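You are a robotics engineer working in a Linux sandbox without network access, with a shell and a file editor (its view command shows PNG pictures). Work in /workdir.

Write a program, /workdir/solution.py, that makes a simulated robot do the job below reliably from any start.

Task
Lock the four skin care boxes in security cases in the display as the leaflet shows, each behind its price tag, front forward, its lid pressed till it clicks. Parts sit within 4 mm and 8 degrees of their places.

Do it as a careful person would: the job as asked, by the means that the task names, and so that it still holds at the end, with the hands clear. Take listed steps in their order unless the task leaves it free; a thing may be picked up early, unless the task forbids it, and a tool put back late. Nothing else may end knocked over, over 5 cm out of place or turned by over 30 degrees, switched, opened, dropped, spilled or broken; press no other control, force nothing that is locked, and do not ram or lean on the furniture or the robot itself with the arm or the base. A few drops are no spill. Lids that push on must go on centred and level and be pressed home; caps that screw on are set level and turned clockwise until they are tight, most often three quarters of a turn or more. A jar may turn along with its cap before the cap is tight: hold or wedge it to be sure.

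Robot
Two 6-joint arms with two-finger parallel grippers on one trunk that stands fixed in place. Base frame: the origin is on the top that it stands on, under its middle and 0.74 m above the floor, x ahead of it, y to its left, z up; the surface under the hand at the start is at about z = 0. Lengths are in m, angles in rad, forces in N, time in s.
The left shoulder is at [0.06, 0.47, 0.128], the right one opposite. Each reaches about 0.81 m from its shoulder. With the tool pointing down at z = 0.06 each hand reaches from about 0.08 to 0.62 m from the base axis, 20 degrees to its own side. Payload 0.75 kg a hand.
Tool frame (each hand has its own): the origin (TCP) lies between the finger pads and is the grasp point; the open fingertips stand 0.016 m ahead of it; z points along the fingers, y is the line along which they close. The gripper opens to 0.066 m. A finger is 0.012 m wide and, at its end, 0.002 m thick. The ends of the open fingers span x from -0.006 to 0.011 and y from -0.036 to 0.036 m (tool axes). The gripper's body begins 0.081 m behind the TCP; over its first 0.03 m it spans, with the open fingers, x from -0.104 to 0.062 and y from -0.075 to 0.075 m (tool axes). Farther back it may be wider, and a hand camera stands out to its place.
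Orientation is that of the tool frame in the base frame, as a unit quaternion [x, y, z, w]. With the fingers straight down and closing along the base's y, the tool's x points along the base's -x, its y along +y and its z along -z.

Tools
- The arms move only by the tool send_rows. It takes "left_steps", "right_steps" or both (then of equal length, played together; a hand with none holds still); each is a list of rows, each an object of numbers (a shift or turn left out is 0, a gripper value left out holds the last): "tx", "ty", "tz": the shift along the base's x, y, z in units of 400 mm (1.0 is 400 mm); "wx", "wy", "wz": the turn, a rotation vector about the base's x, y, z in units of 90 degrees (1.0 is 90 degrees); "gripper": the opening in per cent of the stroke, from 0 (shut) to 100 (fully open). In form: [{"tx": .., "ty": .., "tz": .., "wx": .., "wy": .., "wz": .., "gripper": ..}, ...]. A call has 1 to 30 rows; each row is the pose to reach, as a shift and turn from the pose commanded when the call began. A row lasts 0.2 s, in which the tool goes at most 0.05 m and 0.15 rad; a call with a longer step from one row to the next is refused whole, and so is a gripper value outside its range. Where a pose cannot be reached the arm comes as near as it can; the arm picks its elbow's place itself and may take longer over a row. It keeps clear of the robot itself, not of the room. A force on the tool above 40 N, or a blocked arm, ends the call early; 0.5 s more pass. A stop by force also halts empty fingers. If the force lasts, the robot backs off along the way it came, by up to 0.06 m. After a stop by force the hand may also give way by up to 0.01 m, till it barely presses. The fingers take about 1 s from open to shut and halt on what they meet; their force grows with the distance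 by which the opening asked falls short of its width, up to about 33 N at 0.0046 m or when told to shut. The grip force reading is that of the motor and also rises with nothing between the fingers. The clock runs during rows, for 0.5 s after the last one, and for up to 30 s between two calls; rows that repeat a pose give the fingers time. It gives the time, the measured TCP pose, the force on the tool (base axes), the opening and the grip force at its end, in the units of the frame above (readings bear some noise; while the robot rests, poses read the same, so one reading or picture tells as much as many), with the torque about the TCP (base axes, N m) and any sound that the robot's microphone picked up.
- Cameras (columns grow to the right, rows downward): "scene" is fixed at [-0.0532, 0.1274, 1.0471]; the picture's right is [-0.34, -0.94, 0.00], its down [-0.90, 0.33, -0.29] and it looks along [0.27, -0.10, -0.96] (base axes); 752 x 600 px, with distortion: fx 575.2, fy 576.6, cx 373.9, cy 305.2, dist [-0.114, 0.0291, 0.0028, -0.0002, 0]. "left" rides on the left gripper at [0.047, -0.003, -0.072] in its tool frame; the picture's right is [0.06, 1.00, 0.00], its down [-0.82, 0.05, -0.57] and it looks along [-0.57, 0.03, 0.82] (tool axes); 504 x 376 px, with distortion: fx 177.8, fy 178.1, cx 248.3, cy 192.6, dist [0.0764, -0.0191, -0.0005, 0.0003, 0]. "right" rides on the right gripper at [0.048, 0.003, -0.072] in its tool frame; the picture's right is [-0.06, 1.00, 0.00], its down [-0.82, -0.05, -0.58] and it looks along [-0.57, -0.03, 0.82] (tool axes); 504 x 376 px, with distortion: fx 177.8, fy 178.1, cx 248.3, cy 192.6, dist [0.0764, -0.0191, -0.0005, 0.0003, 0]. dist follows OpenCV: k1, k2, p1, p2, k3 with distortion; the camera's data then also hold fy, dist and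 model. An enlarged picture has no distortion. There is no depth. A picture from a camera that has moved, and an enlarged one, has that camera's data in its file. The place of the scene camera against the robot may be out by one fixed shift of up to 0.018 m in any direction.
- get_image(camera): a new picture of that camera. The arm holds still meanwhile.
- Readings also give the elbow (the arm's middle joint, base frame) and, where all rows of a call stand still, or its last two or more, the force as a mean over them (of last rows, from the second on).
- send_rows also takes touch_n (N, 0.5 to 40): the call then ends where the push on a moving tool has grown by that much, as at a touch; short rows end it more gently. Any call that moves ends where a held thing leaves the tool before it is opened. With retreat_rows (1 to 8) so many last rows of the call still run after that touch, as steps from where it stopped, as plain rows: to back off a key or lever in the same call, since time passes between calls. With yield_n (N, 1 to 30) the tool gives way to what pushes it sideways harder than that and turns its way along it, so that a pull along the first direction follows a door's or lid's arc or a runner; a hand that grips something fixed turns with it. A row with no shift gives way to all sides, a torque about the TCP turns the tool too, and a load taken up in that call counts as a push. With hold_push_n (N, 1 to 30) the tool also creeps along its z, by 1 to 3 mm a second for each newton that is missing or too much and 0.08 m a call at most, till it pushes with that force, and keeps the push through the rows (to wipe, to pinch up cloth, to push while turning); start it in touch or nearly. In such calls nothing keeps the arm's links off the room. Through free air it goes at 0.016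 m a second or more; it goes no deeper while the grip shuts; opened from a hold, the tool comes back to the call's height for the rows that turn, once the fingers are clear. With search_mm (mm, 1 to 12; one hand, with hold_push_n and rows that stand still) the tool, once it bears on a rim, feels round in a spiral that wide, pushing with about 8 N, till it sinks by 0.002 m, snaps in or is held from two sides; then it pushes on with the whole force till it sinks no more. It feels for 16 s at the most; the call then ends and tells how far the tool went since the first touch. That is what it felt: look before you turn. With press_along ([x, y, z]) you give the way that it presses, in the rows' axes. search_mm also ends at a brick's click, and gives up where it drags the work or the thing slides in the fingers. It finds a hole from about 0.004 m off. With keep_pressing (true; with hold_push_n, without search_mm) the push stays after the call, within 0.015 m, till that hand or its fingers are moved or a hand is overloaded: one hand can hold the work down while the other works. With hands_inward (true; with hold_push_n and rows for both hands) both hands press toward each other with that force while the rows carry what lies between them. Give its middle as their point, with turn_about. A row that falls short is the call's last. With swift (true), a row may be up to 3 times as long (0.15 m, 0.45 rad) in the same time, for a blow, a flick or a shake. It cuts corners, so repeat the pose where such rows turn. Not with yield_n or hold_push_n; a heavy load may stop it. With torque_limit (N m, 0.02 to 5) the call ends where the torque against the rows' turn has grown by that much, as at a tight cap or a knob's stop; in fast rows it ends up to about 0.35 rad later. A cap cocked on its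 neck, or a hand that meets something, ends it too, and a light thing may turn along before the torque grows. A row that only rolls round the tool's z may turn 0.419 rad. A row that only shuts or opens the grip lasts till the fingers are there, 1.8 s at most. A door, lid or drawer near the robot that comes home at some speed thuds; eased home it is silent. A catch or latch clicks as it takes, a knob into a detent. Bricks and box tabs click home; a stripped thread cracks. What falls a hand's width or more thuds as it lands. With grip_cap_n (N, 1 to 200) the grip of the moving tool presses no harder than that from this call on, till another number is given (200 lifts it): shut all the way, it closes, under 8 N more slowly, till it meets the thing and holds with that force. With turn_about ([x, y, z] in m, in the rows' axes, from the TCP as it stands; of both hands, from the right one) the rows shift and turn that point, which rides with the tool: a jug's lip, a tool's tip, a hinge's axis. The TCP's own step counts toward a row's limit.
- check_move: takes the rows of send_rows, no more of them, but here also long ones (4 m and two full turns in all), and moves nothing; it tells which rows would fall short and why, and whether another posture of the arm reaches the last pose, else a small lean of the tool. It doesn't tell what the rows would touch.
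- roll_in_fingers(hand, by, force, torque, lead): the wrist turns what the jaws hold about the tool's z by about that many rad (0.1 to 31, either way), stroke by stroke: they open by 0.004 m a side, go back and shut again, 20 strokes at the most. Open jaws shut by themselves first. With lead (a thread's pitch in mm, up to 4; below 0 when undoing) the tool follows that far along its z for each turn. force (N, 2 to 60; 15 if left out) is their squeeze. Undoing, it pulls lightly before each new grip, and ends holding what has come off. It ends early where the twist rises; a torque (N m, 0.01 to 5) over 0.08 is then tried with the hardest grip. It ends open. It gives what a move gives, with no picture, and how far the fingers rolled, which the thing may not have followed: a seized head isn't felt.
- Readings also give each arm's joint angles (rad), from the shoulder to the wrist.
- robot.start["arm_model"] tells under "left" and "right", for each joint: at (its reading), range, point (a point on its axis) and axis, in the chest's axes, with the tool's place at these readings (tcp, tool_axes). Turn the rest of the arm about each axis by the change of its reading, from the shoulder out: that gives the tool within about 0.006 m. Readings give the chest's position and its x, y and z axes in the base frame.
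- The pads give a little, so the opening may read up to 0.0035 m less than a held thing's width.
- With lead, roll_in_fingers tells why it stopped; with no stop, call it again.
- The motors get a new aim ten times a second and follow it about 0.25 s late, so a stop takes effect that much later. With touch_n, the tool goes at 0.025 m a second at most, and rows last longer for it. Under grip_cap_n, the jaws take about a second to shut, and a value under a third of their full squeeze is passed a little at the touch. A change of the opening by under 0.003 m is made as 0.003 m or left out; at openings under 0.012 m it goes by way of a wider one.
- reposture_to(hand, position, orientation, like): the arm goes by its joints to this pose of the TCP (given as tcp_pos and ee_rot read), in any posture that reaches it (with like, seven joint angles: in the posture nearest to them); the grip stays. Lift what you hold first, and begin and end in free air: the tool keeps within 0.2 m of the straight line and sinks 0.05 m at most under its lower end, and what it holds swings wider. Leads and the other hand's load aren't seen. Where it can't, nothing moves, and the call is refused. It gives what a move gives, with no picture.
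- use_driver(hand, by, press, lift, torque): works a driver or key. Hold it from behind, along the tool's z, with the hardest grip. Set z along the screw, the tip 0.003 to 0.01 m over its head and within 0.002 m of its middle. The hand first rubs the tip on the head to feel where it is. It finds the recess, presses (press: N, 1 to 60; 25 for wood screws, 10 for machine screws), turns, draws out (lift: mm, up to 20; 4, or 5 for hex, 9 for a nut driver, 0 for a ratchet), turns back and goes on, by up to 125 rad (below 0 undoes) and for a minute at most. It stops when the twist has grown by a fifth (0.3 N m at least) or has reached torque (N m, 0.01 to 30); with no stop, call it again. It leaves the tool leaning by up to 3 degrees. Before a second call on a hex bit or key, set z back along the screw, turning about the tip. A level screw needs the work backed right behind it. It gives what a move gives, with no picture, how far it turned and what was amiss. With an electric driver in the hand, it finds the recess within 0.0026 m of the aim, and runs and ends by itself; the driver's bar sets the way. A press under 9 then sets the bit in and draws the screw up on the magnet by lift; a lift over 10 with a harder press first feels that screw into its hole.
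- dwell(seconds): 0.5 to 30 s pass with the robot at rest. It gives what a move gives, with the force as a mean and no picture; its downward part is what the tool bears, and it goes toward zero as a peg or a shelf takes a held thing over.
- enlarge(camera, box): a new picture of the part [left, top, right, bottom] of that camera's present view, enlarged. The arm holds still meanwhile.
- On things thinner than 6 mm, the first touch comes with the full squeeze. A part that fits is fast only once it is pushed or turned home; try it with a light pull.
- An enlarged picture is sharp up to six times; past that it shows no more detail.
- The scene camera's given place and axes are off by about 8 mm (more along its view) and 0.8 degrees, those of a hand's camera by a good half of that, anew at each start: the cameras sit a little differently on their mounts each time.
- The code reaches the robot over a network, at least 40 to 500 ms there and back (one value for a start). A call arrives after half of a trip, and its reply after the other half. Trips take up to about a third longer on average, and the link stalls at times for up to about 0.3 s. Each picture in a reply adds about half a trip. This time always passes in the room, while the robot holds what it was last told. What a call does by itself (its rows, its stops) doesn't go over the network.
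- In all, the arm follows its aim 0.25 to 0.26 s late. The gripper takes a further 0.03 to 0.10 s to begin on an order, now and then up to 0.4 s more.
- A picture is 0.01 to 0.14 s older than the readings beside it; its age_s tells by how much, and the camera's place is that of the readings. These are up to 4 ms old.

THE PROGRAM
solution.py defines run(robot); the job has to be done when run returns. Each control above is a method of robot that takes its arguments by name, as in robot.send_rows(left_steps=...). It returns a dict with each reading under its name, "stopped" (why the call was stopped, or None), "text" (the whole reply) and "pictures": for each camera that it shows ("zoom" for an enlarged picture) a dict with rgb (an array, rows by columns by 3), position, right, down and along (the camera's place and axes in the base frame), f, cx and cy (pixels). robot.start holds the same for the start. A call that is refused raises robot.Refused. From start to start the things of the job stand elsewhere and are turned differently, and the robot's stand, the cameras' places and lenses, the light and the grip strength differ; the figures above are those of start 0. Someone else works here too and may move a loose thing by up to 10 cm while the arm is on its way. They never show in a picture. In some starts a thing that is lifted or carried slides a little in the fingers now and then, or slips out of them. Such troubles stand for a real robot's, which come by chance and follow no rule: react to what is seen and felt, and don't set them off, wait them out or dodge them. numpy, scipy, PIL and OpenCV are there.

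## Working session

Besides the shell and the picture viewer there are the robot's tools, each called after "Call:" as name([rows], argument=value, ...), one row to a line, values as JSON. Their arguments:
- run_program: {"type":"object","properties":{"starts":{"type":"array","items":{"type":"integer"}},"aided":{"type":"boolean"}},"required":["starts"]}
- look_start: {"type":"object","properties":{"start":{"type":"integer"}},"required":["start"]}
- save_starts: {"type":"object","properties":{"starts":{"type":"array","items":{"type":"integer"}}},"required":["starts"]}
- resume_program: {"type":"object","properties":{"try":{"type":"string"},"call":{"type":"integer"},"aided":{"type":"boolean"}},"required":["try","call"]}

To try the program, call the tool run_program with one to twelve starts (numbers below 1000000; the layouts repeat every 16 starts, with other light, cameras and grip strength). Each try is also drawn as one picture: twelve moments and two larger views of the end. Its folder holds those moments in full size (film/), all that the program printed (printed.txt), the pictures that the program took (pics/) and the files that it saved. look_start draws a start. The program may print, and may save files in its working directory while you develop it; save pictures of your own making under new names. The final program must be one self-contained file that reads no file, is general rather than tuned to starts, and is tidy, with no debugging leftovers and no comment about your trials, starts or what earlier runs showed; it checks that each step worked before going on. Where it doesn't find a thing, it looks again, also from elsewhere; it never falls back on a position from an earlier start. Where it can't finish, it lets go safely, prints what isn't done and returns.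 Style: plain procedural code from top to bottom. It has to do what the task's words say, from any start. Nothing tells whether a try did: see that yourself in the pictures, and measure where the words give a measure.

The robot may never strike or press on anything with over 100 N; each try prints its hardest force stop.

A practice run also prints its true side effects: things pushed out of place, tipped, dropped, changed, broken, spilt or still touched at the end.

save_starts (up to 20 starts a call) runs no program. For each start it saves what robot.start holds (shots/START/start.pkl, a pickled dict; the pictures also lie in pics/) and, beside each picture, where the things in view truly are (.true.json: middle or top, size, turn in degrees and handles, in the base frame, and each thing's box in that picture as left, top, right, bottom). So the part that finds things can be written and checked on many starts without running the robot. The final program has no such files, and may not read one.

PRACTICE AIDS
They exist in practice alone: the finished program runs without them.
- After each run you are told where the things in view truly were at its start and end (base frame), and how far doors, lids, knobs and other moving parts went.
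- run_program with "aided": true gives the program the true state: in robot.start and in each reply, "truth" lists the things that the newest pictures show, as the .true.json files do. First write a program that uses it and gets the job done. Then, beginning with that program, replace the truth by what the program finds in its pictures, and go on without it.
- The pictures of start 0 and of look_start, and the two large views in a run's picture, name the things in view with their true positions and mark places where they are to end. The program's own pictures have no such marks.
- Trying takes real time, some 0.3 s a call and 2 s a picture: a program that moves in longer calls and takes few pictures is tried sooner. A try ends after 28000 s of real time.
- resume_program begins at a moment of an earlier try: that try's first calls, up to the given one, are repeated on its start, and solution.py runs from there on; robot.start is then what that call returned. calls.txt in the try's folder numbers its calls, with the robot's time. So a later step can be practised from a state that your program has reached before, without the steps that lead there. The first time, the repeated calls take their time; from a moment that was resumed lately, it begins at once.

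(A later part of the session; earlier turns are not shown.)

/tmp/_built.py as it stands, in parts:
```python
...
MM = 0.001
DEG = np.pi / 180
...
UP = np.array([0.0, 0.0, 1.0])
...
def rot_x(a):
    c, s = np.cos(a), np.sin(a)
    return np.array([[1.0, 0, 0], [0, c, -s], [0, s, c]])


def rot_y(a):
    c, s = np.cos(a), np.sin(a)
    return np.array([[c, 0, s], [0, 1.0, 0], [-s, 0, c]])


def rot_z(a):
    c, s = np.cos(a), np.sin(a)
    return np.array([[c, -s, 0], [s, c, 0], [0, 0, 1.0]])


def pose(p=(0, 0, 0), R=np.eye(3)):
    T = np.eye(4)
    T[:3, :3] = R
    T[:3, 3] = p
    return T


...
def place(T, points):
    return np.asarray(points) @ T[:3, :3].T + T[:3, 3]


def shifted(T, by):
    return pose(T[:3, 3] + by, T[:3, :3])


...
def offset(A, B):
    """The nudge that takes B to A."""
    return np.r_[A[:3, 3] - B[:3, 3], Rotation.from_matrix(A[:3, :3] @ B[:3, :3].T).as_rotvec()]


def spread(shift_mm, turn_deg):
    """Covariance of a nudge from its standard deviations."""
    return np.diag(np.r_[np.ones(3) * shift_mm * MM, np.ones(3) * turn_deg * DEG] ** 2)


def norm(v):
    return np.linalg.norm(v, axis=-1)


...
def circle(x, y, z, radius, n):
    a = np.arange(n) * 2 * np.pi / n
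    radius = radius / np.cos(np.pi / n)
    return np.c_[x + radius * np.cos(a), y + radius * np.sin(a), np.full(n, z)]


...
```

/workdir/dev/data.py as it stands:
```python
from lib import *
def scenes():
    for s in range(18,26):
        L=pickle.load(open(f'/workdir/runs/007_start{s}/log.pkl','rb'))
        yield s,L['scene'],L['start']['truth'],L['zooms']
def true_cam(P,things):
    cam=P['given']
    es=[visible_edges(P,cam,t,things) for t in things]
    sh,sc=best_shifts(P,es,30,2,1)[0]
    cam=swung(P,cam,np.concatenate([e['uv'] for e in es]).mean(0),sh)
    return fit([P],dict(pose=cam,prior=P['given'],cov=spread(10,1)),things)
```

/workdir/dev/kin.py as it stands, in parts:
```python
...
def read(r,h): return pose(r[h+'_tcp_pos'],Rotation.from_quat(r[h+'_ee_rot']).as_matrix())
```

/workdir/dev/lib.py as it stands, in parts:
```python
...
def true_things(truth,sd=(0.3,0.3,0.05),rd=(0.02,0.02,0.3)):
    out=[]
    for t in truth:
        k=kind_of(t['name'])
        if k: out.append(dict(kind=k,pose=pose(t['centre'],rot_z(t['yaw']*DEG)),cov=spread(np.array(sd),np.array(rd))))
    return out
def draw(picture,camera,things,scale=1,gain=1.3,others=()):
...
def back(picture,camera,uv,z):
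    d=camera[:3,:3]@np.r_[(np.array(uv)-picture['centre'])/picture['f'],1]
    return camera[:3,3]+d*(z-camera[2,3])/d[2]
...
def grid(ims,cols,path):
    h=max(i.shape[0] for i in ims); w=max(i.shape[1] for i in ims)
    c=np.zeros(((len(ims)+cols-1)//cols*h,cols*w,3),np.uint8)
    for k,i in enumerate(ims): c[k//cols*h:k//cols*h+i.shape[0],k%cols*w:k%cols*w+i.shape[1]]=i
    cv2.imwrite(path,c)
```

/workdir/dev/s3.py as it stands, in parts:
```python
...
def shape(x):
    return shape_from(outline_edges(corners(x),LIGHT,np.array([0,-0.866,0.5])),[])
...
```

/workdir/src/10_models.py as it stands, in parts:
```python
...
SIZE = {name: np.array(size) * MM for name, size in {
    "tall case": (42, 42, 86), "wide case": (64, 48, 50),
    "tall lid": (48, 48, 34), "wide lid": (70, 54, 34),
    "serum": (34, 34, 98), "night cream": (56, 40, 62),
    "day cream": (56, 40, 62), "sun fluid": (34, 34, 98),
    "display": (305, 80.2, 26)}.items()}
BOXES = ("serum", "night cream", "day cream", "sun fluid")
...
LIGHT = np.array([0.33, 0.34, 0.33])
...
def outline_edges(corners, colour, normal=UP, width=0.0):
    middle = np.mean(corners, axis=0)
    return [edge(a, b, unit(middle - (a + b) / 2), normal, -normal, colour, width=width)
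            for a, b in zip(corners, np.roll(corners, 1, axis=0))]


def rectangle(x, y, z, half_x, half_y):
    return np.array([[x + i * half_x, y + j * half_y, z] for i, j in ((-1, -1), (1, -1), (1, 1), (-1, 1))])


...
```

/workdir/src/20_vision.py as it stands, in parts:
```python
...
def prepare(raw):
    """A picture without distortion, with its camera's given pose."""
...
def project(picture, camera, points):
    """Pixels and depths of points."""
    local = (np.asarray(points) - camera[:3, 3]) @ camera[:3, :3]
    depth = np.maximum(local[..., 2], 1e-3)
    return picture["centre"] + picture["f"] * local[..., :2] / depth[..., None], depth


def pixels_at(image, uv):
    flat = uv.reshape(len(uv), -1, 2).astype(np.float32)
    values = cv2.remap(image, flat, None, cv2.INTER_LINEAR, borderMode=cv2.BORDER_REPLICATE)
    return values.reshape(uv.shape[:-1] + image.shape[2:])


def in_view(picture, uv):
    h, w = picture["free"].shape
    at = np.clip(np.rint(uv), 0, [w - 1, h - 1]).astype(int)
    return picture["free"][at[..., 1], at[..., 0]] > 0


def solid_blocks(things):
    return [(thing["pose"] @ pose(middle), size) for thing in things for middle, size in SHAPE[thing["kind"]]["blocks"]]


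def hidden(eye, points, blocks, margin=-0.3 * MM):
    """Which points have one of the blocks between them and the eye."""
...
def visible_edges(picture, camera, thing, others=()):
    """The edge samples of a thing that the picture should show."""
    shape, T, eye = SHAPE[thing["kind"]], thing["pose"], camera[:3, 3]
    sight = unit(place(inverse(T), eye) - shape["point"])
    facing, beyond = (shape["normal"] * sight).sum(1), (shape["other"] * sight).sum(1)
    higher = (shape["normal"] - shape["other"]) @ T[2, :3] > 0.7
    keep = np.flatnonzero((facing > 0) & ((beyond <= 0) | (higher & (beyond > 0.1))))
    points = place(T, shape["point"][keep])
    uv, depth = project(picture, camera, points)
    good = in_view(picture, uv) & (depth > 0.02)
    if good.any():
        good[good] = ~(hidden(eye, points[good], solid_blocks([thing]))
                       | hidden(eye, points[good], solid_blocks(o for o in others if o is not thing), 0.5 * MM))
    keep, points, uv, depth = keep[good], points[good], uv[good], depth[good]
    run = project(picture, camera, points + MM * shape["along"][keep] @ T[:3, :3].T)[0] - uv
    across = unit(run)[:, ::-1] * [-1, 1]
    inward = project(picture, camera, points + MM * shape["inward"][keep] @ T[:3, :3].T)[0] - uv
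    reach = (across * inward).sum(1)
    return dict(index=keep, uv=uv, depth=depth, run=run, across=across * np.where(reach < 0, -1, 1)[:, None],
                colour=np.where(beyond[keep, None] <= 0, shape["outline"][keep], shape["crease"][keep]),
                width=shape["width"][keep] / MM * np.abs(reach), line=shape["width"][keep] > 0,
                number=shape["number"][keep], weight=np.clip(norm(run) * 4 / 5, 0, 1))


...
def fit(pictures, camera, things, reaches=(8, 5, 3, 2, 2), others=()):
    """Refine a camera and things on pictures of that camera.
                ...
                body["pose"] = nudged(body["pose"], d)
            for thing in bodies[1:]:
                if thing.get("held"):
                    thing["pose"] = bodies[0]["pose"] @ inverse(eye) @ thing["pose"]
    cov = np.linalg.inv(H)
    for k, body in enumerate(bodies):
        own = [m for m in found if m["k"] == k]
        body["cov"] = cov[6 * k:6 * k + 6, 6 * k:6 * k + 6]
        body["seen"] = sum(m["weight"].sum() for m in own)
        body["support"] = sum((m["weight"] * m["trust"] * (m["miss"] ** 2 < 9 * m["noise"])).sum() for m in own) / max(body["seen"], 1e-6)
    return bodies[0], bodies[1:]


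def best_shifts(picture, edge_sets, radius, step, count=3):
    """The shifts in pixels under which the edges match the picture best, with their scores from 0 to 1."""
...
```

View /workdir/view/f1.png

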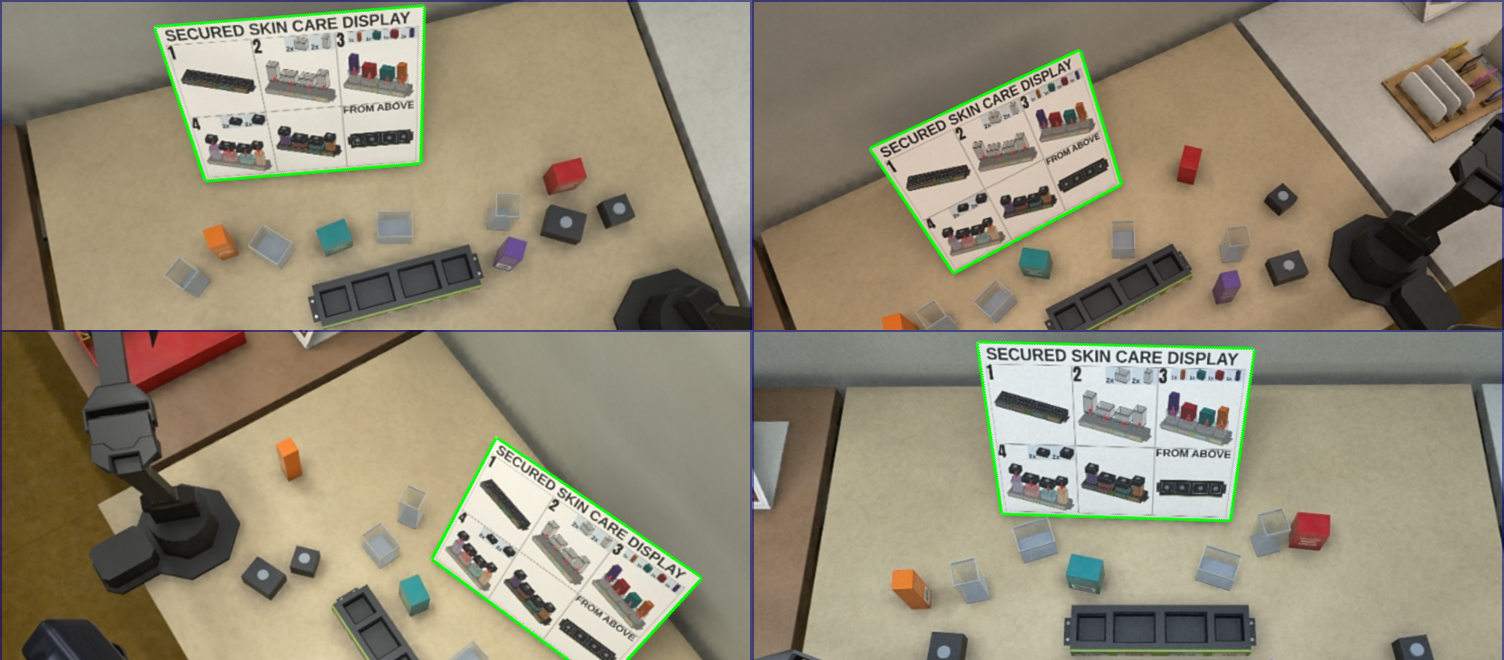

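```bash
cd /workdir; python - <<'E'
s=open('src/10_models.py').read()
s=s.replace('''"display": (305, 80.2, 26)}''','''"display": (305, 80.2, 26), "leaflet": (420.5, 300.7, 3)}''')
s=s.replace('''    else:
        rail =''','''    elif kind == "leaflet":
        blocks = [(np.zeros(3), size)]
        edges = outline_edges(rectangle(0, 0, top, *size[:2] / 2), LIGHT)
    else:
        rail =''')
open('src/10_models.py','w').write(s)
s=open('src/20_vision.py').read()
s=s.replace('''number=shape["number"][keep], weight=''','''sure=beyond[keep] <= 0, number=shape["number"][keep], weight=''')
s=s.replace('''        body["seen"] = sum(m["weight"].sum() for m in own)
        body["support"] = sum((m["weight"] * m["trust"] * (m["miss"] ** 2 < 9 * m["noise"])).sum() for m in own) / max(body["seen"], 1e-6)
''','''        body["seen"] = sum(m["weight"] @ m["sure"] for m in own)
        matched = sum((m["weight"] * m["trust"]) @ (m["sure"] & (m["miss"] ** 2 < 9 * m["noise"])) for m in own)
        body["support"] = matched / max(body["seen"], 1e-6)
''')
open('src/20_vision.py','w').write(s)
E
cat > src/25_search.py <<'E'


# ---------------------------------------------------------------- searching a picture for things

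COUNT = {"leaflet": 1, "display": 1, "serum": 1, "night cream": 1, "day cream": 1, "sun fluid": 1,
         "tall lid": 2, "wide lid": 2, "tall case": 2, "wide case": 2}
# A material's hue, how far it may stray, and its least and greatest lightness, all against the table's colour.
MATERIAL = {"serum": ((0.80, 0.70, 1.50), 0.25, 0.15, 1.6), "night cream": ((1.77, 0.54, 0.69), 0.33, 0.15, 1.6),
            "day cream": ((0.40, 1.16, 1.45), 0.33, 0.15, 1.6), "sun fluid": ((1.60, 0.94, 0.46), 0.33, 0.15, 1.6),
            "case": ((0.85, 0.96, 1.19), 0.13, 0.65, 1.3), "lid": ((0.87, 0.95, 1.18), 0.25, 0.05, 0.75),
            "display": ((0.87, 0.95, 1.18), 0.25, 0.05, 0.75), "leaflet": ((0.90, 0.97, 1.13), 0.1, 0.95, 3.0)}
CELL = 4 * MM
TABLE = np.stack(np.meshgrid(np.arange(-0.08, 0.72, CELL), np.arange(-0.62, 0.62, CELL), [0.0], indexing="ij"), axis=-1)[:, :, 0]
# The robot's own feet on the table: middle and radius.
FEET = (((0.0, 0.0), 0.05), ((0.06, 0.47), 0.1), ((0.06, -0.47), 0.1))


def material_of(kind):
    return kind if kind in MATERIAL else kind.split()[1]


def resting(shift_mm, turn_deg):
    """Covariance of a thing that rests on something level."""
    return spread(np.array([shift_mm, shift_mm, 0.15]), np.array([0.05, 0.05, turn_deg]))


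def table_colour(picture, camera):
    uv, depth = project(picture, camera, TABLE[25:150:2, 25:-25:2])
    colours = pixels_at(picture["rgb"], uv)[in_view(picture, uv) & (depth > 0.02)]
    warmth = (colours[:, 0] - colours[:, 2]) / (colours.sum(axis=1) + 1)
    plain = (warmth > 0.04) & (warmth < 0.2) & (colours[:, 1] > colours[:, 2])
    return np.median(colours[plain], axis=0) if plain.sum() > 20 else np.array([130.0, 118.0, 96.0])


def likeness(picture, camera, material, points):
    """How much the picture shows this material at these points, from 0 to 1."""
    if "table" not in picture:
        picture["table"] = table_colour(picture, camera)
    hue, stray, dim, bright = MATERIAL[material]
    uv, depth = project(picture, camera, points)
    colour = np.maximum(pixels_at(picture["rgb"], uv), 1) / picture["table"]
    light = colour.mean(axis=-1)
    alike = np.exp(-(norm(colour / light[..., None] - hue) / stray) ** 4)
    return alike * np.clip(np.minimum(light - dim, bright - light) / 0.1 + 0.5, 0, 1) * in_view(picture, uv) * (depth > 0.02)


def seeds(picture, camera, material, height, width, known, count):
    """Places at this height where a patch of the material, about this wide, shows."""
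    points = TABLE + UP * height
    alike = likeness(picture, camera, material, points)
    alike[alike < 0.1] = 0
    lit = alike > 0
    alike[lit] *= ~hidden(camera[:3, 3], points[lit] - 0.2 * (camera[:3, 3] - points[lit]) * height, solid_blocks(known), 3 * MM)
    for middle, radius in FEET:
        alike[norm(TABLE[..., :2] - middle) < radius] = 0
    merit = cv2.GaussianBlur(alike, (0, 0), 0.3 * width / CELL) - 0.7 * cv2.GaussianBlur(alike, (0, 0), 0.9 * width / CELL)
    span = 2 * int(0.5 * width / CELL) + 1
    peaks = np.argwhere((merit >= cv2.dilate(merit, np.ones((span, span), np.uint8))) & (merit > 0.1))
    return [points[i, j] for i, j in sorted(peaks, key=lambda at: -merit[at[0], at[1]])[:count]]


def stances(kind, fallen):
    """The ways in which a thing can rest on the table."""
    size = SIZE[kind]
    if kind == "leaflet":
        return [pose(UP * 0.135, rot_z(a * DEG) @ rot_x(60 * DEG)) for a in range(-130, -49, 5)]
    if kind == "display":
        return [pose(UP * size[2] / 2, rot_z(a * DEG)) for a in range(-130, -49, 5)]
    square = size[0] == size[1]
    ways = [(np.eye(3), size[2], 90 if square else 180)]
    if fallen:
        round_about = 180 if kind in BOXES else 360
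        ways += [(rot_x(90 * DEG), size[1], round_about)] + [(rot_y(90 * DEG), size[0], round_about)] * (not square)
        ways += [(rot_x(180 * DEG), size[2], ways[0][2])] * (kind not in BOXES)
    return [pose(UP * height / 2, rot_z(a * DEG) @ R) for R, height, turn in ways for a in range(0, turn, 15)]


def filled(picture, camera, thing, known):
    """How much of a thing's opaque body shows its material."""
    T, size = solid_blocks([thing])[0]
    points = place(T, np.array(list(itertools.product((-0.35, 0, 0.35), repeat=3))) * size)
    points = points[in_view(picture, project(picture, camera, points)[0]) & ~hidden(camera[:3, 3], points, solid_blocks(known))]
    return likeness(picture, camera, material_of(thing["kind"]), points[None]).mean() if len(points) else 0.0


def best_near(picture, camera, kind, seed, known, fallen):
    """The pose near a seed in which a thing of this kind fits the picture best."""
    uv, depth = project(picture, camera, seed)
    scale = picture["f"] / depth
    radius = (12 * MM + 0.2 * SIZE[kind].max()) * scale
    guesses = []
    for T in stances(kind, fallen):
        thing = dict(kind=kind, pose=T, cov=resting(20, 20))
        body = solid_blocks([thing])[0][0][:3, 3]
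        thing["pose"] = shifted(T, sighted(picture, camera, uv, body[2]) - body)
        edges = visible_edges(picture, camera, thing, known)
        for shift, score in best_shifts(picture, [edges], radius, max(1, round(radius / 11)), 1):
            guesses.append((score, dict(thing, pose=shifted(T, sighted(picture, camera, uv + shift, body[2]) - body))))
    fits = []
    for _, thing in sorted(guesses, key=lambda guess: -guess[0])[:4 if fallen else 2]:
        first = int(np.clip(0.3 * radius, 3, 9))
        thing = fit([picture], dict(pose=camera, cov=spread(0.001, 0.001)), [thing], (first, (first + 2) // 2, 2, 2), known)[1][0]
        thing["merit"] = thing["support"] * min(1, 0.4 + filled(picture, camera, thing, known)) * min(1, thing["seen"] / 8)
        fits.append(thing)
    return max(fits, key=lambda thing: thing["merit"], default=None)


def sighted(picture, camera, uv, height):
    """The point at this height that a pixel shows."""
    ray = camera[:3, :3] @ np.r_[uv - picture["centre"], picture["f"]]
    return camera[:3, 3] + ray * (height - camera[2, 3]) / min(ray[2], -1e-3)


def overlap(a, b):
    """Whether two loose things would stand in each other."""
    return norm(a["pose"][:2, 3] - b["pose"][:2, 3]) < 0.45 * (SIZE[a["kind"]].min() + SIZE[b["kind"]].min())


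def search(picture, camera, wanted, known, fallen=False):
    """Look all over a picture for the wanted kinds (one entry a thing); those that are found come back."""
    wanted, found = list(wanted), []
    for material in MATERIAL_ORDER:
        kinds = [kind for kind in COUNT if kind in wanted and material_of(kind) == material]
        if not kinds:
            continue
        others = list(known) + found
        height = solid_blocks([dict(kind=kinds[0], pose=stances(kinds[0], False)[0])])[0][0][2, 3]
        places = seeds(picture, camera, material, height, np.sqrt(SIZE[kinds[0]][:2].prod()), others, 2 + 3 * sum(COUNT[k] for k in kinds))
        options = [best_near(picture, camera, kind, seed, others, fallen) for seed in places for kind in kinds]
        for thing in sorted(filter(None, options), key=lambda thing: -thing["merit"]):
            if DEBUG: print('   ', thing["kind"], thing["pose"][:3, 3], '%.2f %.2f %.0f' % (thing["merit"], thing["support"], thing["seen"]))
            if thing["merit"] > 0.42 and thing["kind"] in wanted and not any(overlap(thing, o) for o in list(known) + found):
                wanted.remove(thing["kind"])
                found.append(thing)
    return found


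MATERIAL_ORDER = ("leaflet", "display") + BOXES + ("lid", "case")
DEBUG = False
E
cat > dev/s4.py <<'E'
import sys; sys.path.insert(0,'/workdir/dev')
import lib
from data import *
lib.DEBUG=len(sys.argv)>1
ALL=[k for k,n in COUNT.items() for _ in range(n)]
ims=[]
def items():
    for s,raw,truth,zooms in scenes(): yield s,raw,truth
    for s in range(16):
        S=pickle.load(open(f'shots/{s}/start.pkl','rb')); yield s,S['pictures']['scene'],None
for s,raw,truth in items():
    if len(sys.argv)>1 and str(s) not in sys.argv[1:]: continue
    if truth is None:
        truth=json.load(open(f'shots/{s}/pics/000_scene.true.json')); truth=truth if isinstance(truth,list) else truth['things']
    P=prepare(raw); t0=time.time(); f=search(P,P['given'],ALL,[]); dt=time.time()-t0
    tt=true_things(truth); msg=[]
    for t in f:
        if t['kind'] in('leaflet','display'): msg.append('%s %.2f'%(t['kind'][:4],t['merit'])); continue
        c=[u for u in tt if u['kind']==t['kind'] and norm(u['pose'][:2,3]-t['pose'][:2,3])<0.05]
        if not c: msg.append('FALSE %s %s %.2f'%(t['kind'],t['pose'][:2,3],t['merit'])); continue
        per=90 if SIZE[t['kind']][0]==SIZE[t['kind']][1] else 180
        dy=(offset(t['pose'],c[0]['pose'])[5]/DEG+per/2)%per-per/2
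        msg.append(('%.2f'%t['merit'])+('' if abs(dy)<5 else '(%s YAW %.0f)'%(t['kind'],dy))); tt=[u for u in tt if u is not c[0]]
    print(s,'%.1fs'%dt,' '.join(msg),'MISSED',[u['kind'] for u in tt])
    ims.append(draw(P,P['given'],f,1))
grid(ims[:6],3,'view/f1.png')
E
python dev/s4.py
```

```text
18 3.5s leaf 0.47 disp 0.62 0.98 0.97 1.00 0.91 1.00 1.00 1.00 0.97 0.92 0.92 0.87 0.77 MISSED []
19 3.9s leaf 1.00 disp 0.71 0.96 1.00 1.00 1.00 1.00 1.00 1.00 0.96 0.95 0.82 0.79 MISSED ['tall lid']
20 3.3s leaf 0.84 disp 0.69 0.88 0.92 0.93 0.86 1.00 1.00 1.00 0.94 0.91 0.90 0.81 0.70 MISSED []
21 4.3s leaf 0.46 disp 0.83 1.00 0.98 0.98 0.83 1.00 1.00 1.00 FALSE tall lid [-0.078 -0.486] 0.50 0.95 0.87 0.85 0.80 MISSED ['tall lid']
22 4.1s leaf 0.47 disp 0.84 0.97 1.00 0.86 1.00 1.00 1.00 1.00 1.00 0.97 0.97 0.91 0.86 MISSED []
23 3.8s disp 0.49 0.76 0.73 0.73 0.90 1.00 1.00 1.00 1.00 0.84 0.83 0.82 0.74 MISSED []
24 3.9s leaf 0.93 disp 0.64 0.88 0.95 0.84 0.98 1.00 1.00 1.00 FALSE tall lid [0.159 0.567] 0.43 0.90 0.88 0.86 0.71 MISSED ['tall lid']
25 4.0s disp 0.84 0.97 0.96 1.00 1.00 1.00 1.00 1.00 1.00 0.95 0.86 0.85 0.76 MISSED []
0 4.0s disp 0.82 1.00 1.00 0.80 1.00 1.00 1.00 0.98 0.90 0.86 0.85 MISSED ['night cream', 'tall lid']
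1 4.9s disp 0.82 0.88 0.99 0.99 0.90 1.00 1.00 0.98 0.94 0.79 0.70 0.62 MISSED ['wide lid']
2 4.2s leaf 0.93 disp 0.70 0.96 0.58 0.49 1.00 0.88 FALSE tall lid [0.453 0.035] 0.43 0.96 0.65 0.58 FALSE wide case [0.13  0.161] 0.42 MISSED ['wide case', 'night cream', 'tall lid', 'tall lid']
3 4.5s disp 0.51 0.92 0.48 0.92 0.74 1.00 1.00 1.00 0.82 0.79 0.76 0.52 MISSED ['tall lid']
4 4.3s leaf 0.78 disp 0.68 0.95 0.50(night cream YAW -66) 0.83 1.00 1.00 1.00 0.90 0.89 0.79 MISSED ['tall case', 'sun fluid', 'tall lid']
5 4.2s leaf 0.82 disp 0.55 0.93 0.97 0.99 1.00 1.00 FALSE tall lid [ 0.645 -0.013] 0.59 0.96 0.90 0.87 FALSE tall case [0.7   0.187] 0.44 MISSED ['night cream', 'tall case', 'tall lid', 'tall lid']
6 4.1s leaf 0.67 disp 0.68 1.00 0.60 0.94 1.00 1.00 1.00 FALSE wide lid [0.473 0.026] 0.46 0.94 0.72 0.61 MISSED ['tall case', 'wide lid']
7 4.1s leaf 0.52 disp 0.46 0.71 0.48(night cream YAW -7) 0.75 0.54 1.00 1.00 FALSE tall lid [0.457 0.024] 0.42 0.93 0.86 0.75 0.49 MISSED ['tall lid', 'tall lid']
8 3.9s disp 0.78 0.76 1.00 1.00 1.00 0.80 FALSE tall lid [0.465 0.028] 0.46 0.86 0.72 0.56 FALSE tall case [0.723 0.064] 0.53 MISSED ['tall case', 'sun fluid', 'tall lid', 'tall lid']
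9 3.9s 0.80 1.00 0.98 1.00 1.00 1.00 1.00 FALSE tall lid [0.263 0.083] 0.45 0.85 0.70 0.55 0.48 MISSED ['tall lid']
10 3.6s 0.90 0.71 0.90 0.87 1.00 1.00 0.88 0.83 0.83 0.76 MISSED ['tall lid', 'tall lid']
11 4.3s leaf 0.55 0.84 1.00 0.94 1.00 1.00 1.00 1.00 FALSE tall lid [0.225 0.14 ] 0.52 0.96 0.93 0.82 0.80 MISSED ['tall lid']
12 3.6s leaf 0.67 0.82 FALSE day cream [0.334 0.044] 0.91 0.78 1.00 FALSE wide lid [ 0.165 -0.184] 0.60 FALSE tall lid [0.175 0.06 ] 0.60 0.97 0.94 0.92 MISSED ['night cream', 'day cream', 'tall case', 'tall lid', 'wide lid', 'tall lid']
13 3.6s 1.00 1.00 0.97 1.00 FALSE wide lid [0.254 0.076] 0.55 FALSE tall lid [ 0.259 -0.154] 0.50 0.93 0.86 0.73 0.65 MISSED ['sun fluid', 'tall lid', 'wide lid', 'tall lid']
14 3.0s leaf 0.64 disp 0.91 0.67 0.86 1.00 0.80 1.00 0.81 0.90 0.89 0.87 0.82 MISSED ['tall lid', 'tall lid']
15 3.8s disp 0.64 0.99 0.93 0.86 1.00 1.00 0.88 0.67 0.62 FALSE tall case [ 0.656 -0.197] 0.48 FALSE wide case [0.481 0.103] 0.47 MISSED ['tall case', 'wide case', 'sun fluid']
```

```bash
cd /workdir; python - <<'E'
s=open('src/25_search.py').read()
a=s.index('def seeds('); b=s.index('def stances(')
s=s[:a]+'''def seeds(picture, camera, kind, known, fallen):
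    """Places where a patch of this kind's material shows; a lid that stands upright shows its knob in the middle."""
    material, width = material_of(kind), np.sqrt(SIZE[kind][:2].prod())
    height = solid_blocks([dict(kind=kind, pose=stances(kind, False)[0])])[0][0][2, 3]
    points = TABLE + UP * (SIZE[kind][2] if material == "lid" else height)
    alike = likeness(picture, camera, material, points)
    lit = alike > 0.05
    alike[lit] *= ~hidden(camera[:3, 3], points[lit] + 0.02 * (points[lit] - camera[:3, 3]), solid_blocks(known), 3 * MM)
    for middle, radius in FEET:
        alike[norm(TABLE[..., :2] - middle) < radius] = 0
    merits = [cv2.GaussianBlur(alike, (0, 0), 0.3 * width / CELL) - 0.7 * cv2.GaussianBlur(alike, (0, 0), 0.9 * width / CELL)]
    if material == "lid":
        hole = cv2.morphologyEx(alike, cv2.MORPH_CLOSE, np.ones((8, 8), np.uint8), borderValue=0) - alike
        merits = [cv2.GaussianBlur(hole * likeness(picture, camera, "knob", points), (0, 0), 2)] + merits * fallen
    places, span = [], 2 * int(0.4 * width / CELL) + 1
    for merit in merits:
        peaks = np.argwhere((merit >= cv2.dilate(merit, np.ones((span, span), np.uint8))) & (merit > 0.1))
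        for i, j in sorted(peaks, key=lambda at: -merit[at[0], at[1]])[:4 if kind in MATERIAL else 12]:
            places.append(sighted(picture, camera, project(picture, camera, points[i, j])[0], height))
    return places


'''+s[b:]
a=s.index('def best_near('); b=s.index('def sighted(')
s=s[:a]+'''def best_near(picture, camera, kind, seed, known, fallen):
    """The pose near a seed in which a thing of this kind fits the picture best."""
    eye = camera["pose"]
    uv, depth = project(picture, eye, seed)
    radius = (12 * MM + 0.2 * SIZE[kind].max()) * picture["f"] / depth
    guesses = []
    for T in stances(kind, fallen):
        body = solid_blocks([dict(kind=kind, pose=T)])[0][0][:3, 3]
        edges = visible_edges(picture, eye, dict(kind=kind, pose=shifted(T, sighted(picture, eye, uv, body[2]) - body)), known)
        for shift, score in best_shifts(picture, [edges], radius, max(1, round(radius / 11)), 1):
            guesses.append((score, shifted(T, sighted(picture, eye, uv + shift, body[2]) - body)))
    fits = []
    first = int(np.clip(0.3 * radius, 3, 9))
    for _, T in sorted(guesses, key=lambda guess: -guess[0])[:4 if fallen else 2]:
        refined, (thing,) = fit([picture], camera, [dict(kind=kind, pose=T, cov=resting(30, 20))], (first, first // 2 + 1, 2, 2), known)
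        merit = thing["support"] * min(1, 0.4 + filled(picture, refined["pose"], thing, known)) * min(1, thing["seen"] / 8)
        middle = sighted(picture, eye, project(picture, refined["pose"], thing["pose"][:3, 3])[0], T[2, 3])
        fits.append(dict(thing, merit=merit, pose=pose(middle, thing["pose"][:3, :3]), cov=resting(10, 5)))
    return max(fits, key=lambda thing: thing["merit"], default=None)


'''+s[b:]
a=s.index('def search(')
s=s[:a]+'''def search(picture, camera, wanted, known, fallen=False):
    """Look all over a picture for the wanted kinds (one entry a thing); those that are found come back."""
    wanted, found = list(wanted), []
    for material in MATERIAL:
        kinds = [kind for kind in COUNT if kind in wanted and material_of(kind) == material]
        others = list(known) + found
        places = seeds(picture, camera["pose"], kinds[0], others, fallen) if kinds else []
        options = [best_near(picture, camera, kind, seed, others, fallen) for seed in places for kind in kinds]
        for thing in sorted(filter(None, options), key=lambda thing: -thing["merit"]):
            if DEBUG: print('   ', thing["kind"], thing["pose"][:3, 3], '%.2f %.2f %.0f' % (thing["merit"], thing["support"], thing["seen"]))
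            if thing["merit"] > 0.5 and thing["kind"] in wanted and not any(overlap(thing, o) for o in list(known) + found):
                wanted.remove(thing["kind"])
                found.append(thing)
    return found


DEBUG = False
'''
a=s.index('MATERIAL = {'); b=s.index('CELL =')
s=s[:a]+'''MATERIAL = {"leaflet": ((0.90, 0.97, 1.13), 0.1, 0.95, 3.0), "display": ((0.87, 0.95, 1.18), 0.25, 0.05, 0.75),
            "serum": ((0.80, 0.70, 1.50), 0.25, 0.15, 1.6), "night cream": ((1.77, 0.54, 0.69), 0.33, 0.15, 1.6),
            "day cream": ((0.40, 1.16, 1.45), 0.33, 0.15, 1.6), "sun fluid": ((1.60, 0.94, 0.46), 0.33, 0.15, 1.6),
            "lid": ((0.87, 0.95, 1.18), 0.25, 0.05, 0.75), "knob": ((0.82, 0.95, 1.23), 0.13, 0.7, 1.6),
            "case": ((0.85, 0.96, 1.19), 0.13, 0.65, 1.3)}
'''+s[b:]
open('src/25_search.py','w').write(s)
E
sed -i "s/search(P,P\['given'\],ALL/search(P,dict(pose=P['given'],cov=spread(12,0.8)),ALL/" dev/s4.py; python dev/s4.py
```

```text
18 2.4s leaf 1.00 disp 0.87 1.00 1.00 1.00 1.00 1.00 1.00 1.00 1.00 0.98 0.98 0.95 0.93 MISSED []
19 2.7s leaf 1.00 disp 0.70 0.97 1.00 1.00 1.00 1.00 1.00 1.00 1.00 0.96 0.96 0.92 0.90 MISSED []
20 2.3s leaf 1.00 disp 0.83 0.91 0.94 0.99 0.94 1.00 1.00 1.00 0.96 0.94 0.91 0.90 0.77 MISSED []
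21 3.4s leaf 0.51 disp 0.78 1.00 0.98 0.99 1.00 1.00 1.00 1.00 1.00 0.95 0.90 0.89 0.86 MISSED []
22 3.6s leaf 0.50 disp 0.87 0.99 1.00 0.98 1.00 1.00 1.00 1.00 1.00 0.97 0.97 0.94 0.87 MISSED []
23 3.5s disp 0.72 0.89 0.98 0.97 1.00 1.00 1.00 1.00 1.00 0.97 0.97 0.96 0.85 MISSED []
24 2.8s leaf 1.00 disp 0.72 0.93 1.00 0.89 1.00 1.00 1.00 1.00 1.00 0.92 0.91 0.91 0.80 MISSED []
25 3.4s disp 0.80 0.97 1.00 1.00 1.00 1.00 1.00 1.00 1.00 0.96 0.92 0.89 0.79 MISSED []
0 3.2s 1.00 1.00 0.81 1.00 1.00 1.00 1.00 0.99 0.99 0.87 0.79 MISSED ['night cream']
1 3.8s disp 0.83 0.89 1.00 1.00 1.00 1.00 1.00 0.98 0.98 0.93 0.89 0.80 MISSED ['wide lid']
2 3.5s leaf 0.93 0.97 0.67 0.53 1.00 0.88 0.69 0.68 0.96 0.68 0.56 MISSED ['wide case', 'night cream']
3 3.6s 1.00 0.52 1.00 0.88 1.00 1.00 1.00 1.00 0.97 0.96 0.91 0.88 MISSED []
4 3.2s leaf 0.78 0.97 0.51(night cream YAW -65) 0.92 1.00 1.00 1.00 1.00 0.94 0.93 0.83 MISSED ['tall case', 'sun fluid']
5 3.3s leaf 0.82 1.00 1.00 1.00 1.00 1.00 1.00 0.98 0.96 0.94 MISSED ['night cream', 'tall case', 'tall lid']
6 3.0s leaf 0.92 disp 0.82 1.00 0.62 0.95 1.00 1.00 1.00 0.64 0.97 0.73 0.64 MISSED ['tall case']
7 3.7s leaf 0.52 0.80 0.73 1.00 0.59 1.00 1.00 1.00 0.71 0.99 0.98 0.94 0.62 MISSED []
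8 3.7s disp 0.76 0.76 1.00 1.00 1.00 1.00 0.86 0.86 0.74 0.56 FALSE tall case [0.723 0.064] 0.53 MISSED ['tall case', 'sun fluid', 'tall lid']
9 3.4s 0.83 1.00 1.00 1.00 1.00 1.00 1.00 0.98 0.88 0.78 0.66 0.54 MISSED []
10 3.3s 0.95 0.75 1.00 0.93 1.00 1.00 1.00 1.00 0.99 0.91 0.89 0.84 MISSED []
11 4.2s leaf 0.58 0.86 1.00 0.97 1.00 1.00 1.00 1.00 1.00 1.00 0.99 0.94 0.91 MISSED []
12 3.0s leaf 0.85 0.98 FALSE day cream [0.334 0.044] 0.93 0.80 1.00 1.00 0.96 0.99 0.99 0.93 MISSED ['night cream', 'day cream', 'tall case', 'tall lid']
13 3.3s 1.00 1.00 0.98 1.00 1.00 0.82 0.96 0.89 0.73 0.69 MISSED ['sun fluid', 'wide lid']
14 2.5s leaf 0.96 0.84 0.86 1.00 0.80 1.00 1.00 1.00 0.83 1.00 0.95 0.94 0.89 MISSED []
15 4.4s disp 0.68 0.99 0.95 0.92 1.00 1.00 0.86 0.69 0.63 0.51 MISSED ['tall case', 'sun fluid']
```

```bash
cd /workdir; cat > dev/s5.py <<'E'
import sys; sys.path.insert(0,'/workdir/dev')
import lib
from data import *
ims=[]
for s,kind in((21,'leaflet'),(23,'leaflet'),(25,'leaflet'),(0,'display'),(3,'display'),(10,'display')):
    raw=pickle.load(open(f'runs/007_start{s}/log.pkl','rb'))['scene'] if s>15 else pickle.load(open(f'shots/{s}/start.pkl','rb'))['pictures']['scene']
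    P=prepare(raw); cam=dict(pose=P['given'],cov=spread(12,0.8))
    pl=seeds(P,P['given'],kind,[],False)
    o=[best_near(P,cam,kind,p,[],False) for p in pl]
    for p,t in zip(pl,o): print(s,p,t and (t['pose'][:3,3],round(t['merit'],2),round(t['support'],2)))
    im=draw(P,P['given'],[max(filter(None,o),key=lambda t:t['merit'])],1)
    for p in pl: cv2.circle(im,tuple(project(P,P['given'],p)[0].astype(int)),5,(255,0,255),2)
    ims.append(im)
grid(ims,3,'view/f1.png')
E
python dev/s5.py
```

```text
21 [0.716 0.128 0.135] (array([0.67 , 0.096, 0.135]), np.float64(0.51), np.float64(0.53))
23 [0.716 0.08  0.135] (array([0.616, 0.025, 0.135]), np.float64(0.28), np.float64(0.33))
23 [ 0.252 -0.62   0.135] (array([ 0.272, -0.516,  0.135]), np.float64(0.09), np.float64(0.18))
25 [0.716 0.012 0.135] (array([ 0.648, -0.041,  0.135]), np.float64(0.44), np.float64(0.46))
0 [ 0.556 -0.304  0.013] (array([ 0.593, -0.331,  0.013]), np.float64(0.07), np.float64(0.07))
0 [0.288 0.616 0.013] (array([0.213, 0.609, 0.013]), np.float64(0.11), np.float64(0.11))
0 [ 0.336 -0.62   0.013] (array([ 0.346, -0.649,  0.013]), np.float64(0.11), np.float64(0.11))
0 [0.608 0.284 0.013] (array([0.602, 0.21 , 0.013]), np.float64(0.14), np.float64(0.14))
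3 [ 0.344 -0.484  0.013] (array([ 0.374, -0.436,  0.013]), np.float64(0.1), np.float64(0.1))
3 [ 0.576 -0.176  0.013] (array([ 0.599, -0.215,  0.013]), np.float64(0.13), np.float64(0.13))
3 [0.468 0.616 0.013] (array([0.502, 0.555, 0.013]), np.float64(0.06), np.float64(0.07))
3 [0.664 0.452 0.013] (array([0.662, 0.432, 0.013]), np.float64(0.08), np.float64(0.08))
10 [ 0.36  -0.544  0.013] (array([ 0.426, -0.497,  0.013]), np.float64(0.11), np.float64(0.11))
10 [ 0.608 -0.148  0.013] (array([ 0.652, -0.174,  0.013]), np.float64(0.09), np.float64(0.09))
10 [-0.08   0.336  0.013] (array([-0.042,  0.306,  0.013]), np.float64(0.14), np.float64(0.14))
10 [0.716 0.48  0.013] (array([0.749, 0.457, 0.013]), np.float64(0.13), np.float64(0.13))
```

View /workdir/view/f1.png

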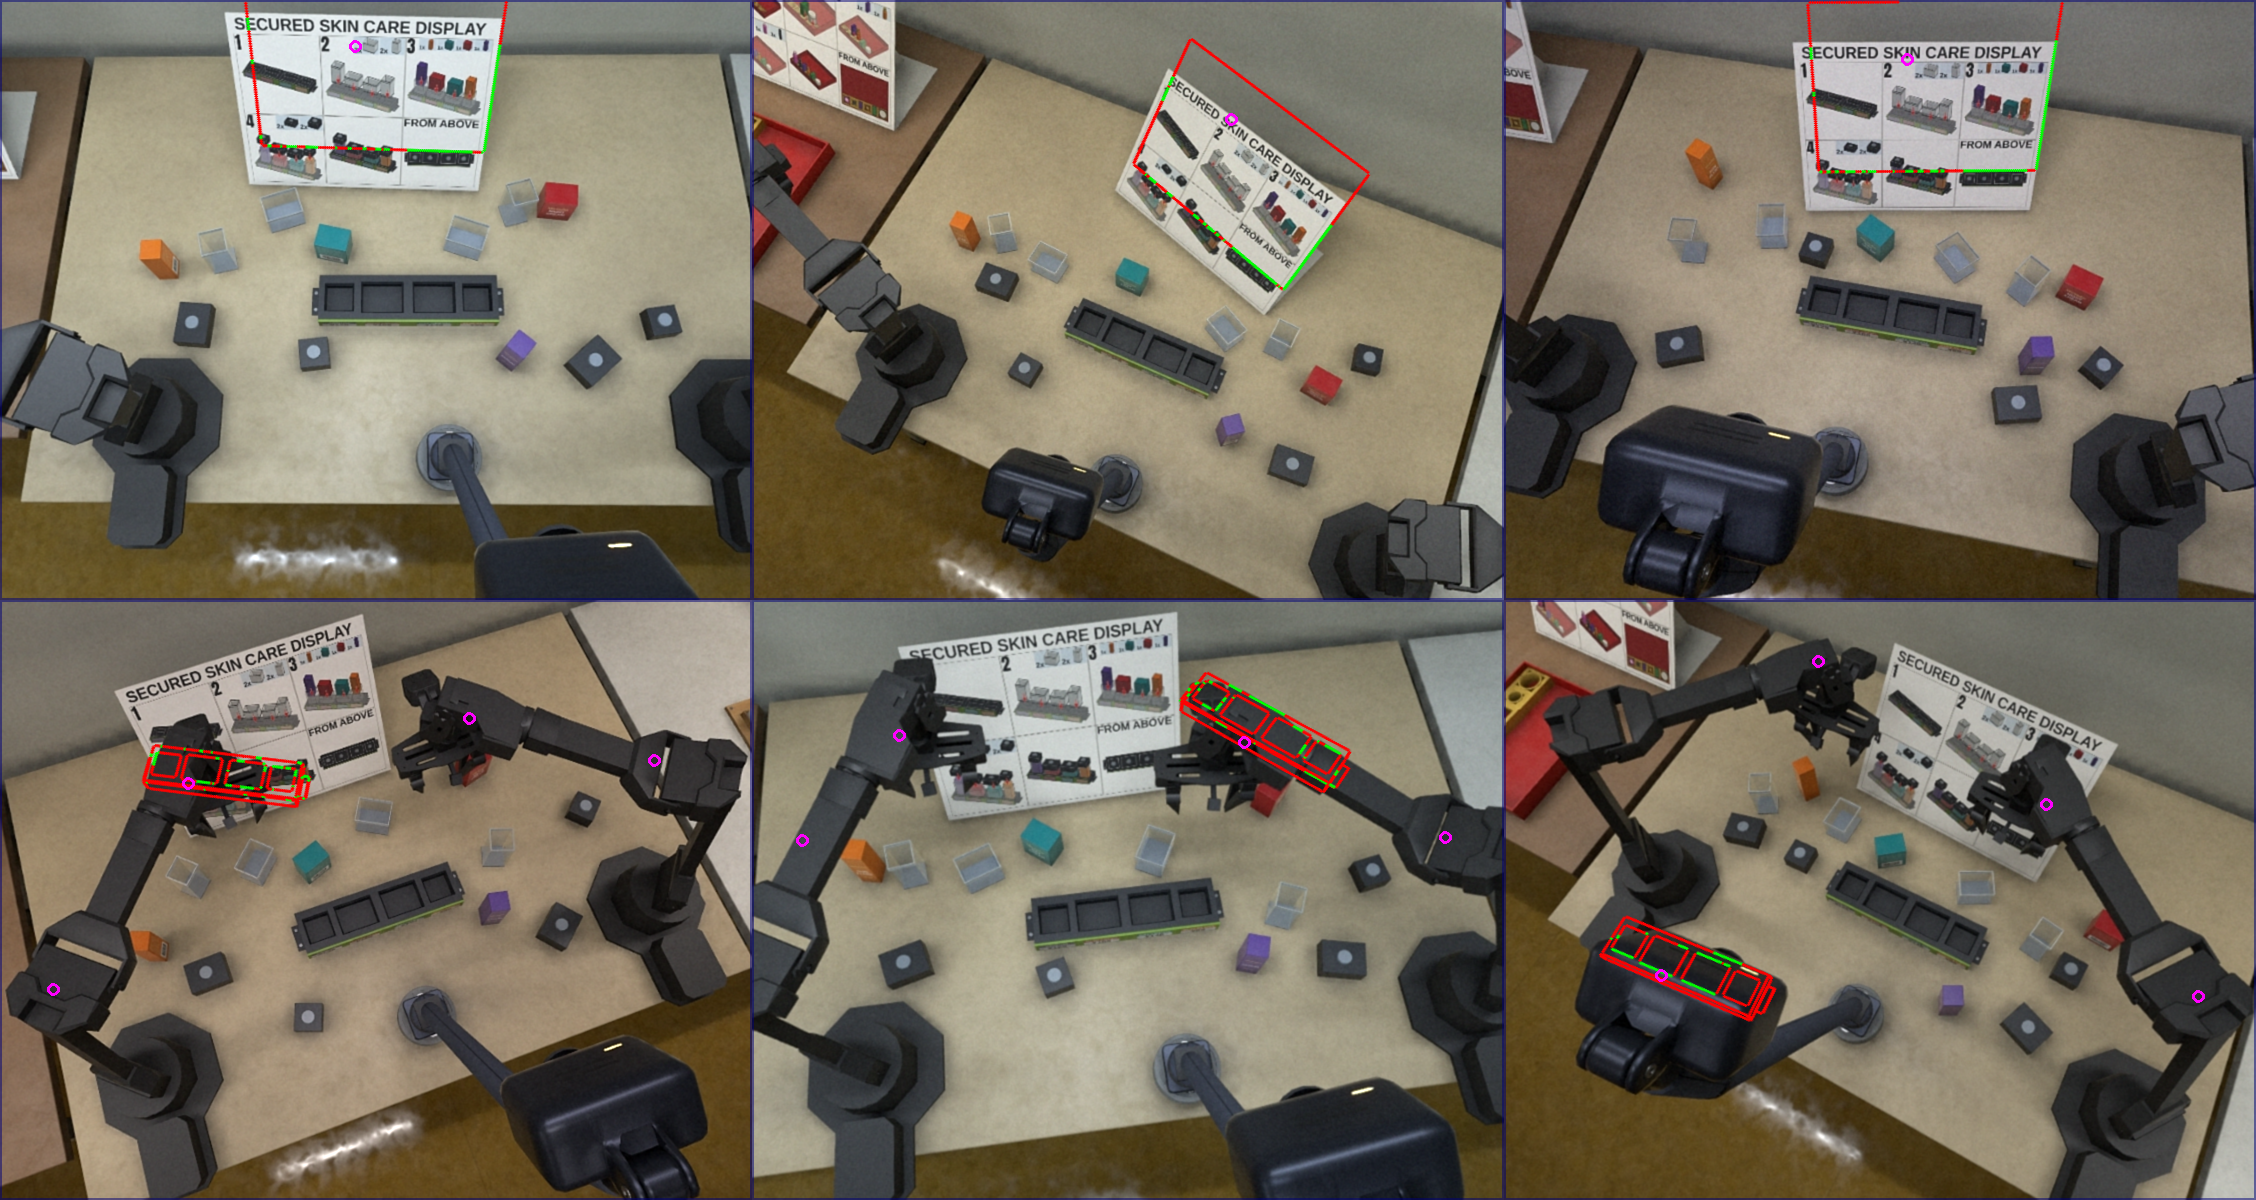

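```bash
cd /workdir; python - <<'E'
s=open('src/25_search.py').read()
a=s.index('def seeds('); b=s.index('def stances(')
s=s[:a]+'''def blurred(grid, width):
    return cv2.GaussianBlur(grid, (0, 0), width / CELL, borderType=cv2.BORDER_CONSTANT)


def seeds(picture, camera, kind, known, fallen):
    """Places where a patch of this kind's material shows.  An upright lid is told by its knob, the display by its rail."""
    material, width = material_of(kind), np.sqrt(SIZE[kind][:2].prod())
    height = solid_blocks([dict(kind=kind, pose=stances(kind, False)[0])])[0][0][2, 3]
    points = TABLE + UP * (SIZE[kind][2] if material in ("lid", "display") else height)
    alike = likeness(picture, camera, material, points)
    lit = alike > 0.05
    alike[lit] *= ~hidden(camera[:3, 3], points[lit] + 0.02 * (points[lit] - camera[:3, 3]), solid_blocks(known), 3 * MM)
    for middle, radius in FEET:
        alike[norm(TABLE[..., :2] - middle) < radius] = 0
    merits = [blurred(alike, 0.3 * width) - 0.7 * blurred(alike, 0.9 * width)]
    if material == "lid":
        hole = cv2.morphologyEx(alike, cv2.MORPH_CLOSE, np.ones((8, 8), np.uint8), borderValue=0) - alike
        merits = [blurred(hole * likeness(picture, camera, "knob", points), 8 * MM)] + merits * fallen
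    if material == "display":
        merits = [100 * blurred(likeness(picture, camera, "rail", points), 0.5 * width) * blurred(alike, 0.3 * width)]
    places, span = [], 2 * int(0.4 * width / CELL) + 1
    for merit in merits:
        peaks = np.argwhere((merit >= cv2.dilate(merit, np.ones((span, span), np.uint8))) & (merit > 0.1))
        for i, j in sorted(peaks, key=lambda at: -merit[at[0], at[1]])[:4 if kind in MATERIAL else 12]:
            places.append(sighted(picture, camera, project(picture, camera, points[i, j])[0], height))
    return places


'''+s[b:]
s=s.replace('''            "case": ((0.85, 0.96, 1.19), 0.13, 0.65, 1.3)}''','''            "case": ((0.85, 0.96, 1.19), 0.13, 0.65, 1.3), "rail": ((0.95, 1.3, 0.75), 0.25, 0.2, 1.8)}''')
s=s.replace('np.arange(-0.08, 0.72, CELL)','np.arange(-0.08, 0.84, CELL)')
open('src/25_search.py','w').write(s)
E
python dev/s4.py | cut -c1-150
```

```text
18 2.4s leaf 1.00 disp 0.87 1.00 1.00 1.00 1.00 1.00 1.00 1.00 1.00 0.98 0.98 0.95 0.93 MISSED []
19 2.5s leaf 1.00 disp 0.70 0.97 1.00 1.00 1.00 1.00 1.00 1.00 1.00 0.96 0.96 0.92 0.90 MISSED []
20 2.4s leaf 1.00 disp 0.82 0.91 0.94 0.99 0.94 1.00 1.00 1.00 0.96 0.94 0.91 0.90 0.77 MISSED []
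21 2.5s leaf 1.00 disp 0.78 1.00 0.98 0.99 1.00 1.00 1.00 1.00 1.00 0.95 0.89 0.89 0.86 MISSED []
22 2.7s leaf 0.99 disp 0.87 0.99 1.00 0.98 1.00 1.00 1.00 1.00 1.00 0.97 0.97 0.94 0.87 MISSED []
23 2.8s leaf 1.00 disp 0.72 0.89 0.98 0.97 1.00 1.00 1.00 1.00 1.00 0.97 0.97 0.96 0.85 MISSED []
24 2.9s leaf 1.00 disp 0.71 0.93 1.00 0.89 1.00 1.00 1.00 1.00 1.00 0.92 0.91 0.91 0.80 MISSED []
25 2.6s leaf 1.00 disp 0.80 0.97 1.00 1.00 1.00 1.00 1.00 1.00 1.00 0.96 0.92 0.89 0.79 MISSED []
0 2.8s leaf 0.86 disp 0.82 1.00 1.00 0.81 1.00 1.00 1.00 1.00 0.99 0.99 0.87 0.79 MISSED ['night cream']
1 3.3s leaf 0.91 disp 0.82 0.89 1.00 1.00 1.00 1.00 1.00 0.98 0.98 0.93 0.89 0.80 MISSED ['wide lid']
2 3.4s leaf 0.93 disp 0.71 0.97 0.67 0.53 1.00 0.88 0.69 0.68 0.96 0.68 0.56 MISSED ['wide case', 'night cream']
3 3.3s leaf 0.84 disp 0.73 1.00 0.52 1.00 0.88 1.00 1.00 1.00 1.00 0.97 0.96 0.91 0.88 MISSED []
4 2.9s leaf 0.78 disp 0.69 0.97 0.51(night cream YAW -65) 0.92 1.00 1.00 1.00 1.00 0.94 0.93 0.83 MISSED ['tall case', 'sun fluid']
5 3.0s leaf 0.68 disp 0.75 1.00 1.00 1.00 1.00 1.00 1.00 0.98 0.96 0.94 MISSED ['night cream', 'tall case', 'tall lid']
6 2.6s leaf 0.92 disp 0.82 1.00 0.62 0.95 1.00 1.00 1.00 0.64 0.97 0.73 0.64 MISSED ['tall case']
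7 3.4s leaf 0.79 disp 0.67 0.80 0.73 1.00 0.59 1.00 1.00 1.00 0.71 0.99 0.98 0.94 0.62 MISSED []
8 3.4s leaf 0.83 disp 0.76 0.76 1.00 1.00 1.00 1.00 0.86 0.86 0.74 0.56 0.52 MISSED ['sun fluid', 'tall lid']
9 3.1s leaf 0.76 disp 0.68 0.83 1.00 1.00 1.00 1.00 1.00 1.00 0.98 0.88 0.78 0.66 0.54 MISSED []
10 3.3s leaf 0.65 disp 0.73 0.95 0.75 1.00 0.93 1.00 1.00 1.00 1.00 0.99 0.90 0.89 0.84 MISSED []
11 4.2s leaf 0.74 disp 0.84 0.86 1.00 0.97 1.00 1.00 1.00 1.00 1.00 1.00 0.99 0.94 0.91 MISSED []
12 3.0s leaf 0.85 disp 0.68 0.98 FALSE day cream [0.334 0.044] 0.93 0.80 1.00 1.00 0.96 0.99 0.99 0.93 MISSED ['night cream', 'day cream', 'tall case'
13 3.3s leaf 0.88 disp 0.74 1.00 1.00 0.98 1.00 1.00 0.82 0.96 0.89 0.73 0.69 MISSED ['sun fluid', 'wide lid']
14 2.7s leaf 0.96 disp 0.94 0.84 0.86 1.00 0.80 1.00 1.00 1.00 0.83 1.00 0.95 0.94 0.89 MISSED []
15 2.8s leaf 0.82 disp 0.68 0.99 0.95 0.92 1.00 1.00 0.86 0.68 0.63 0.51 MISSED ['tall case', 'sun fluid']
```

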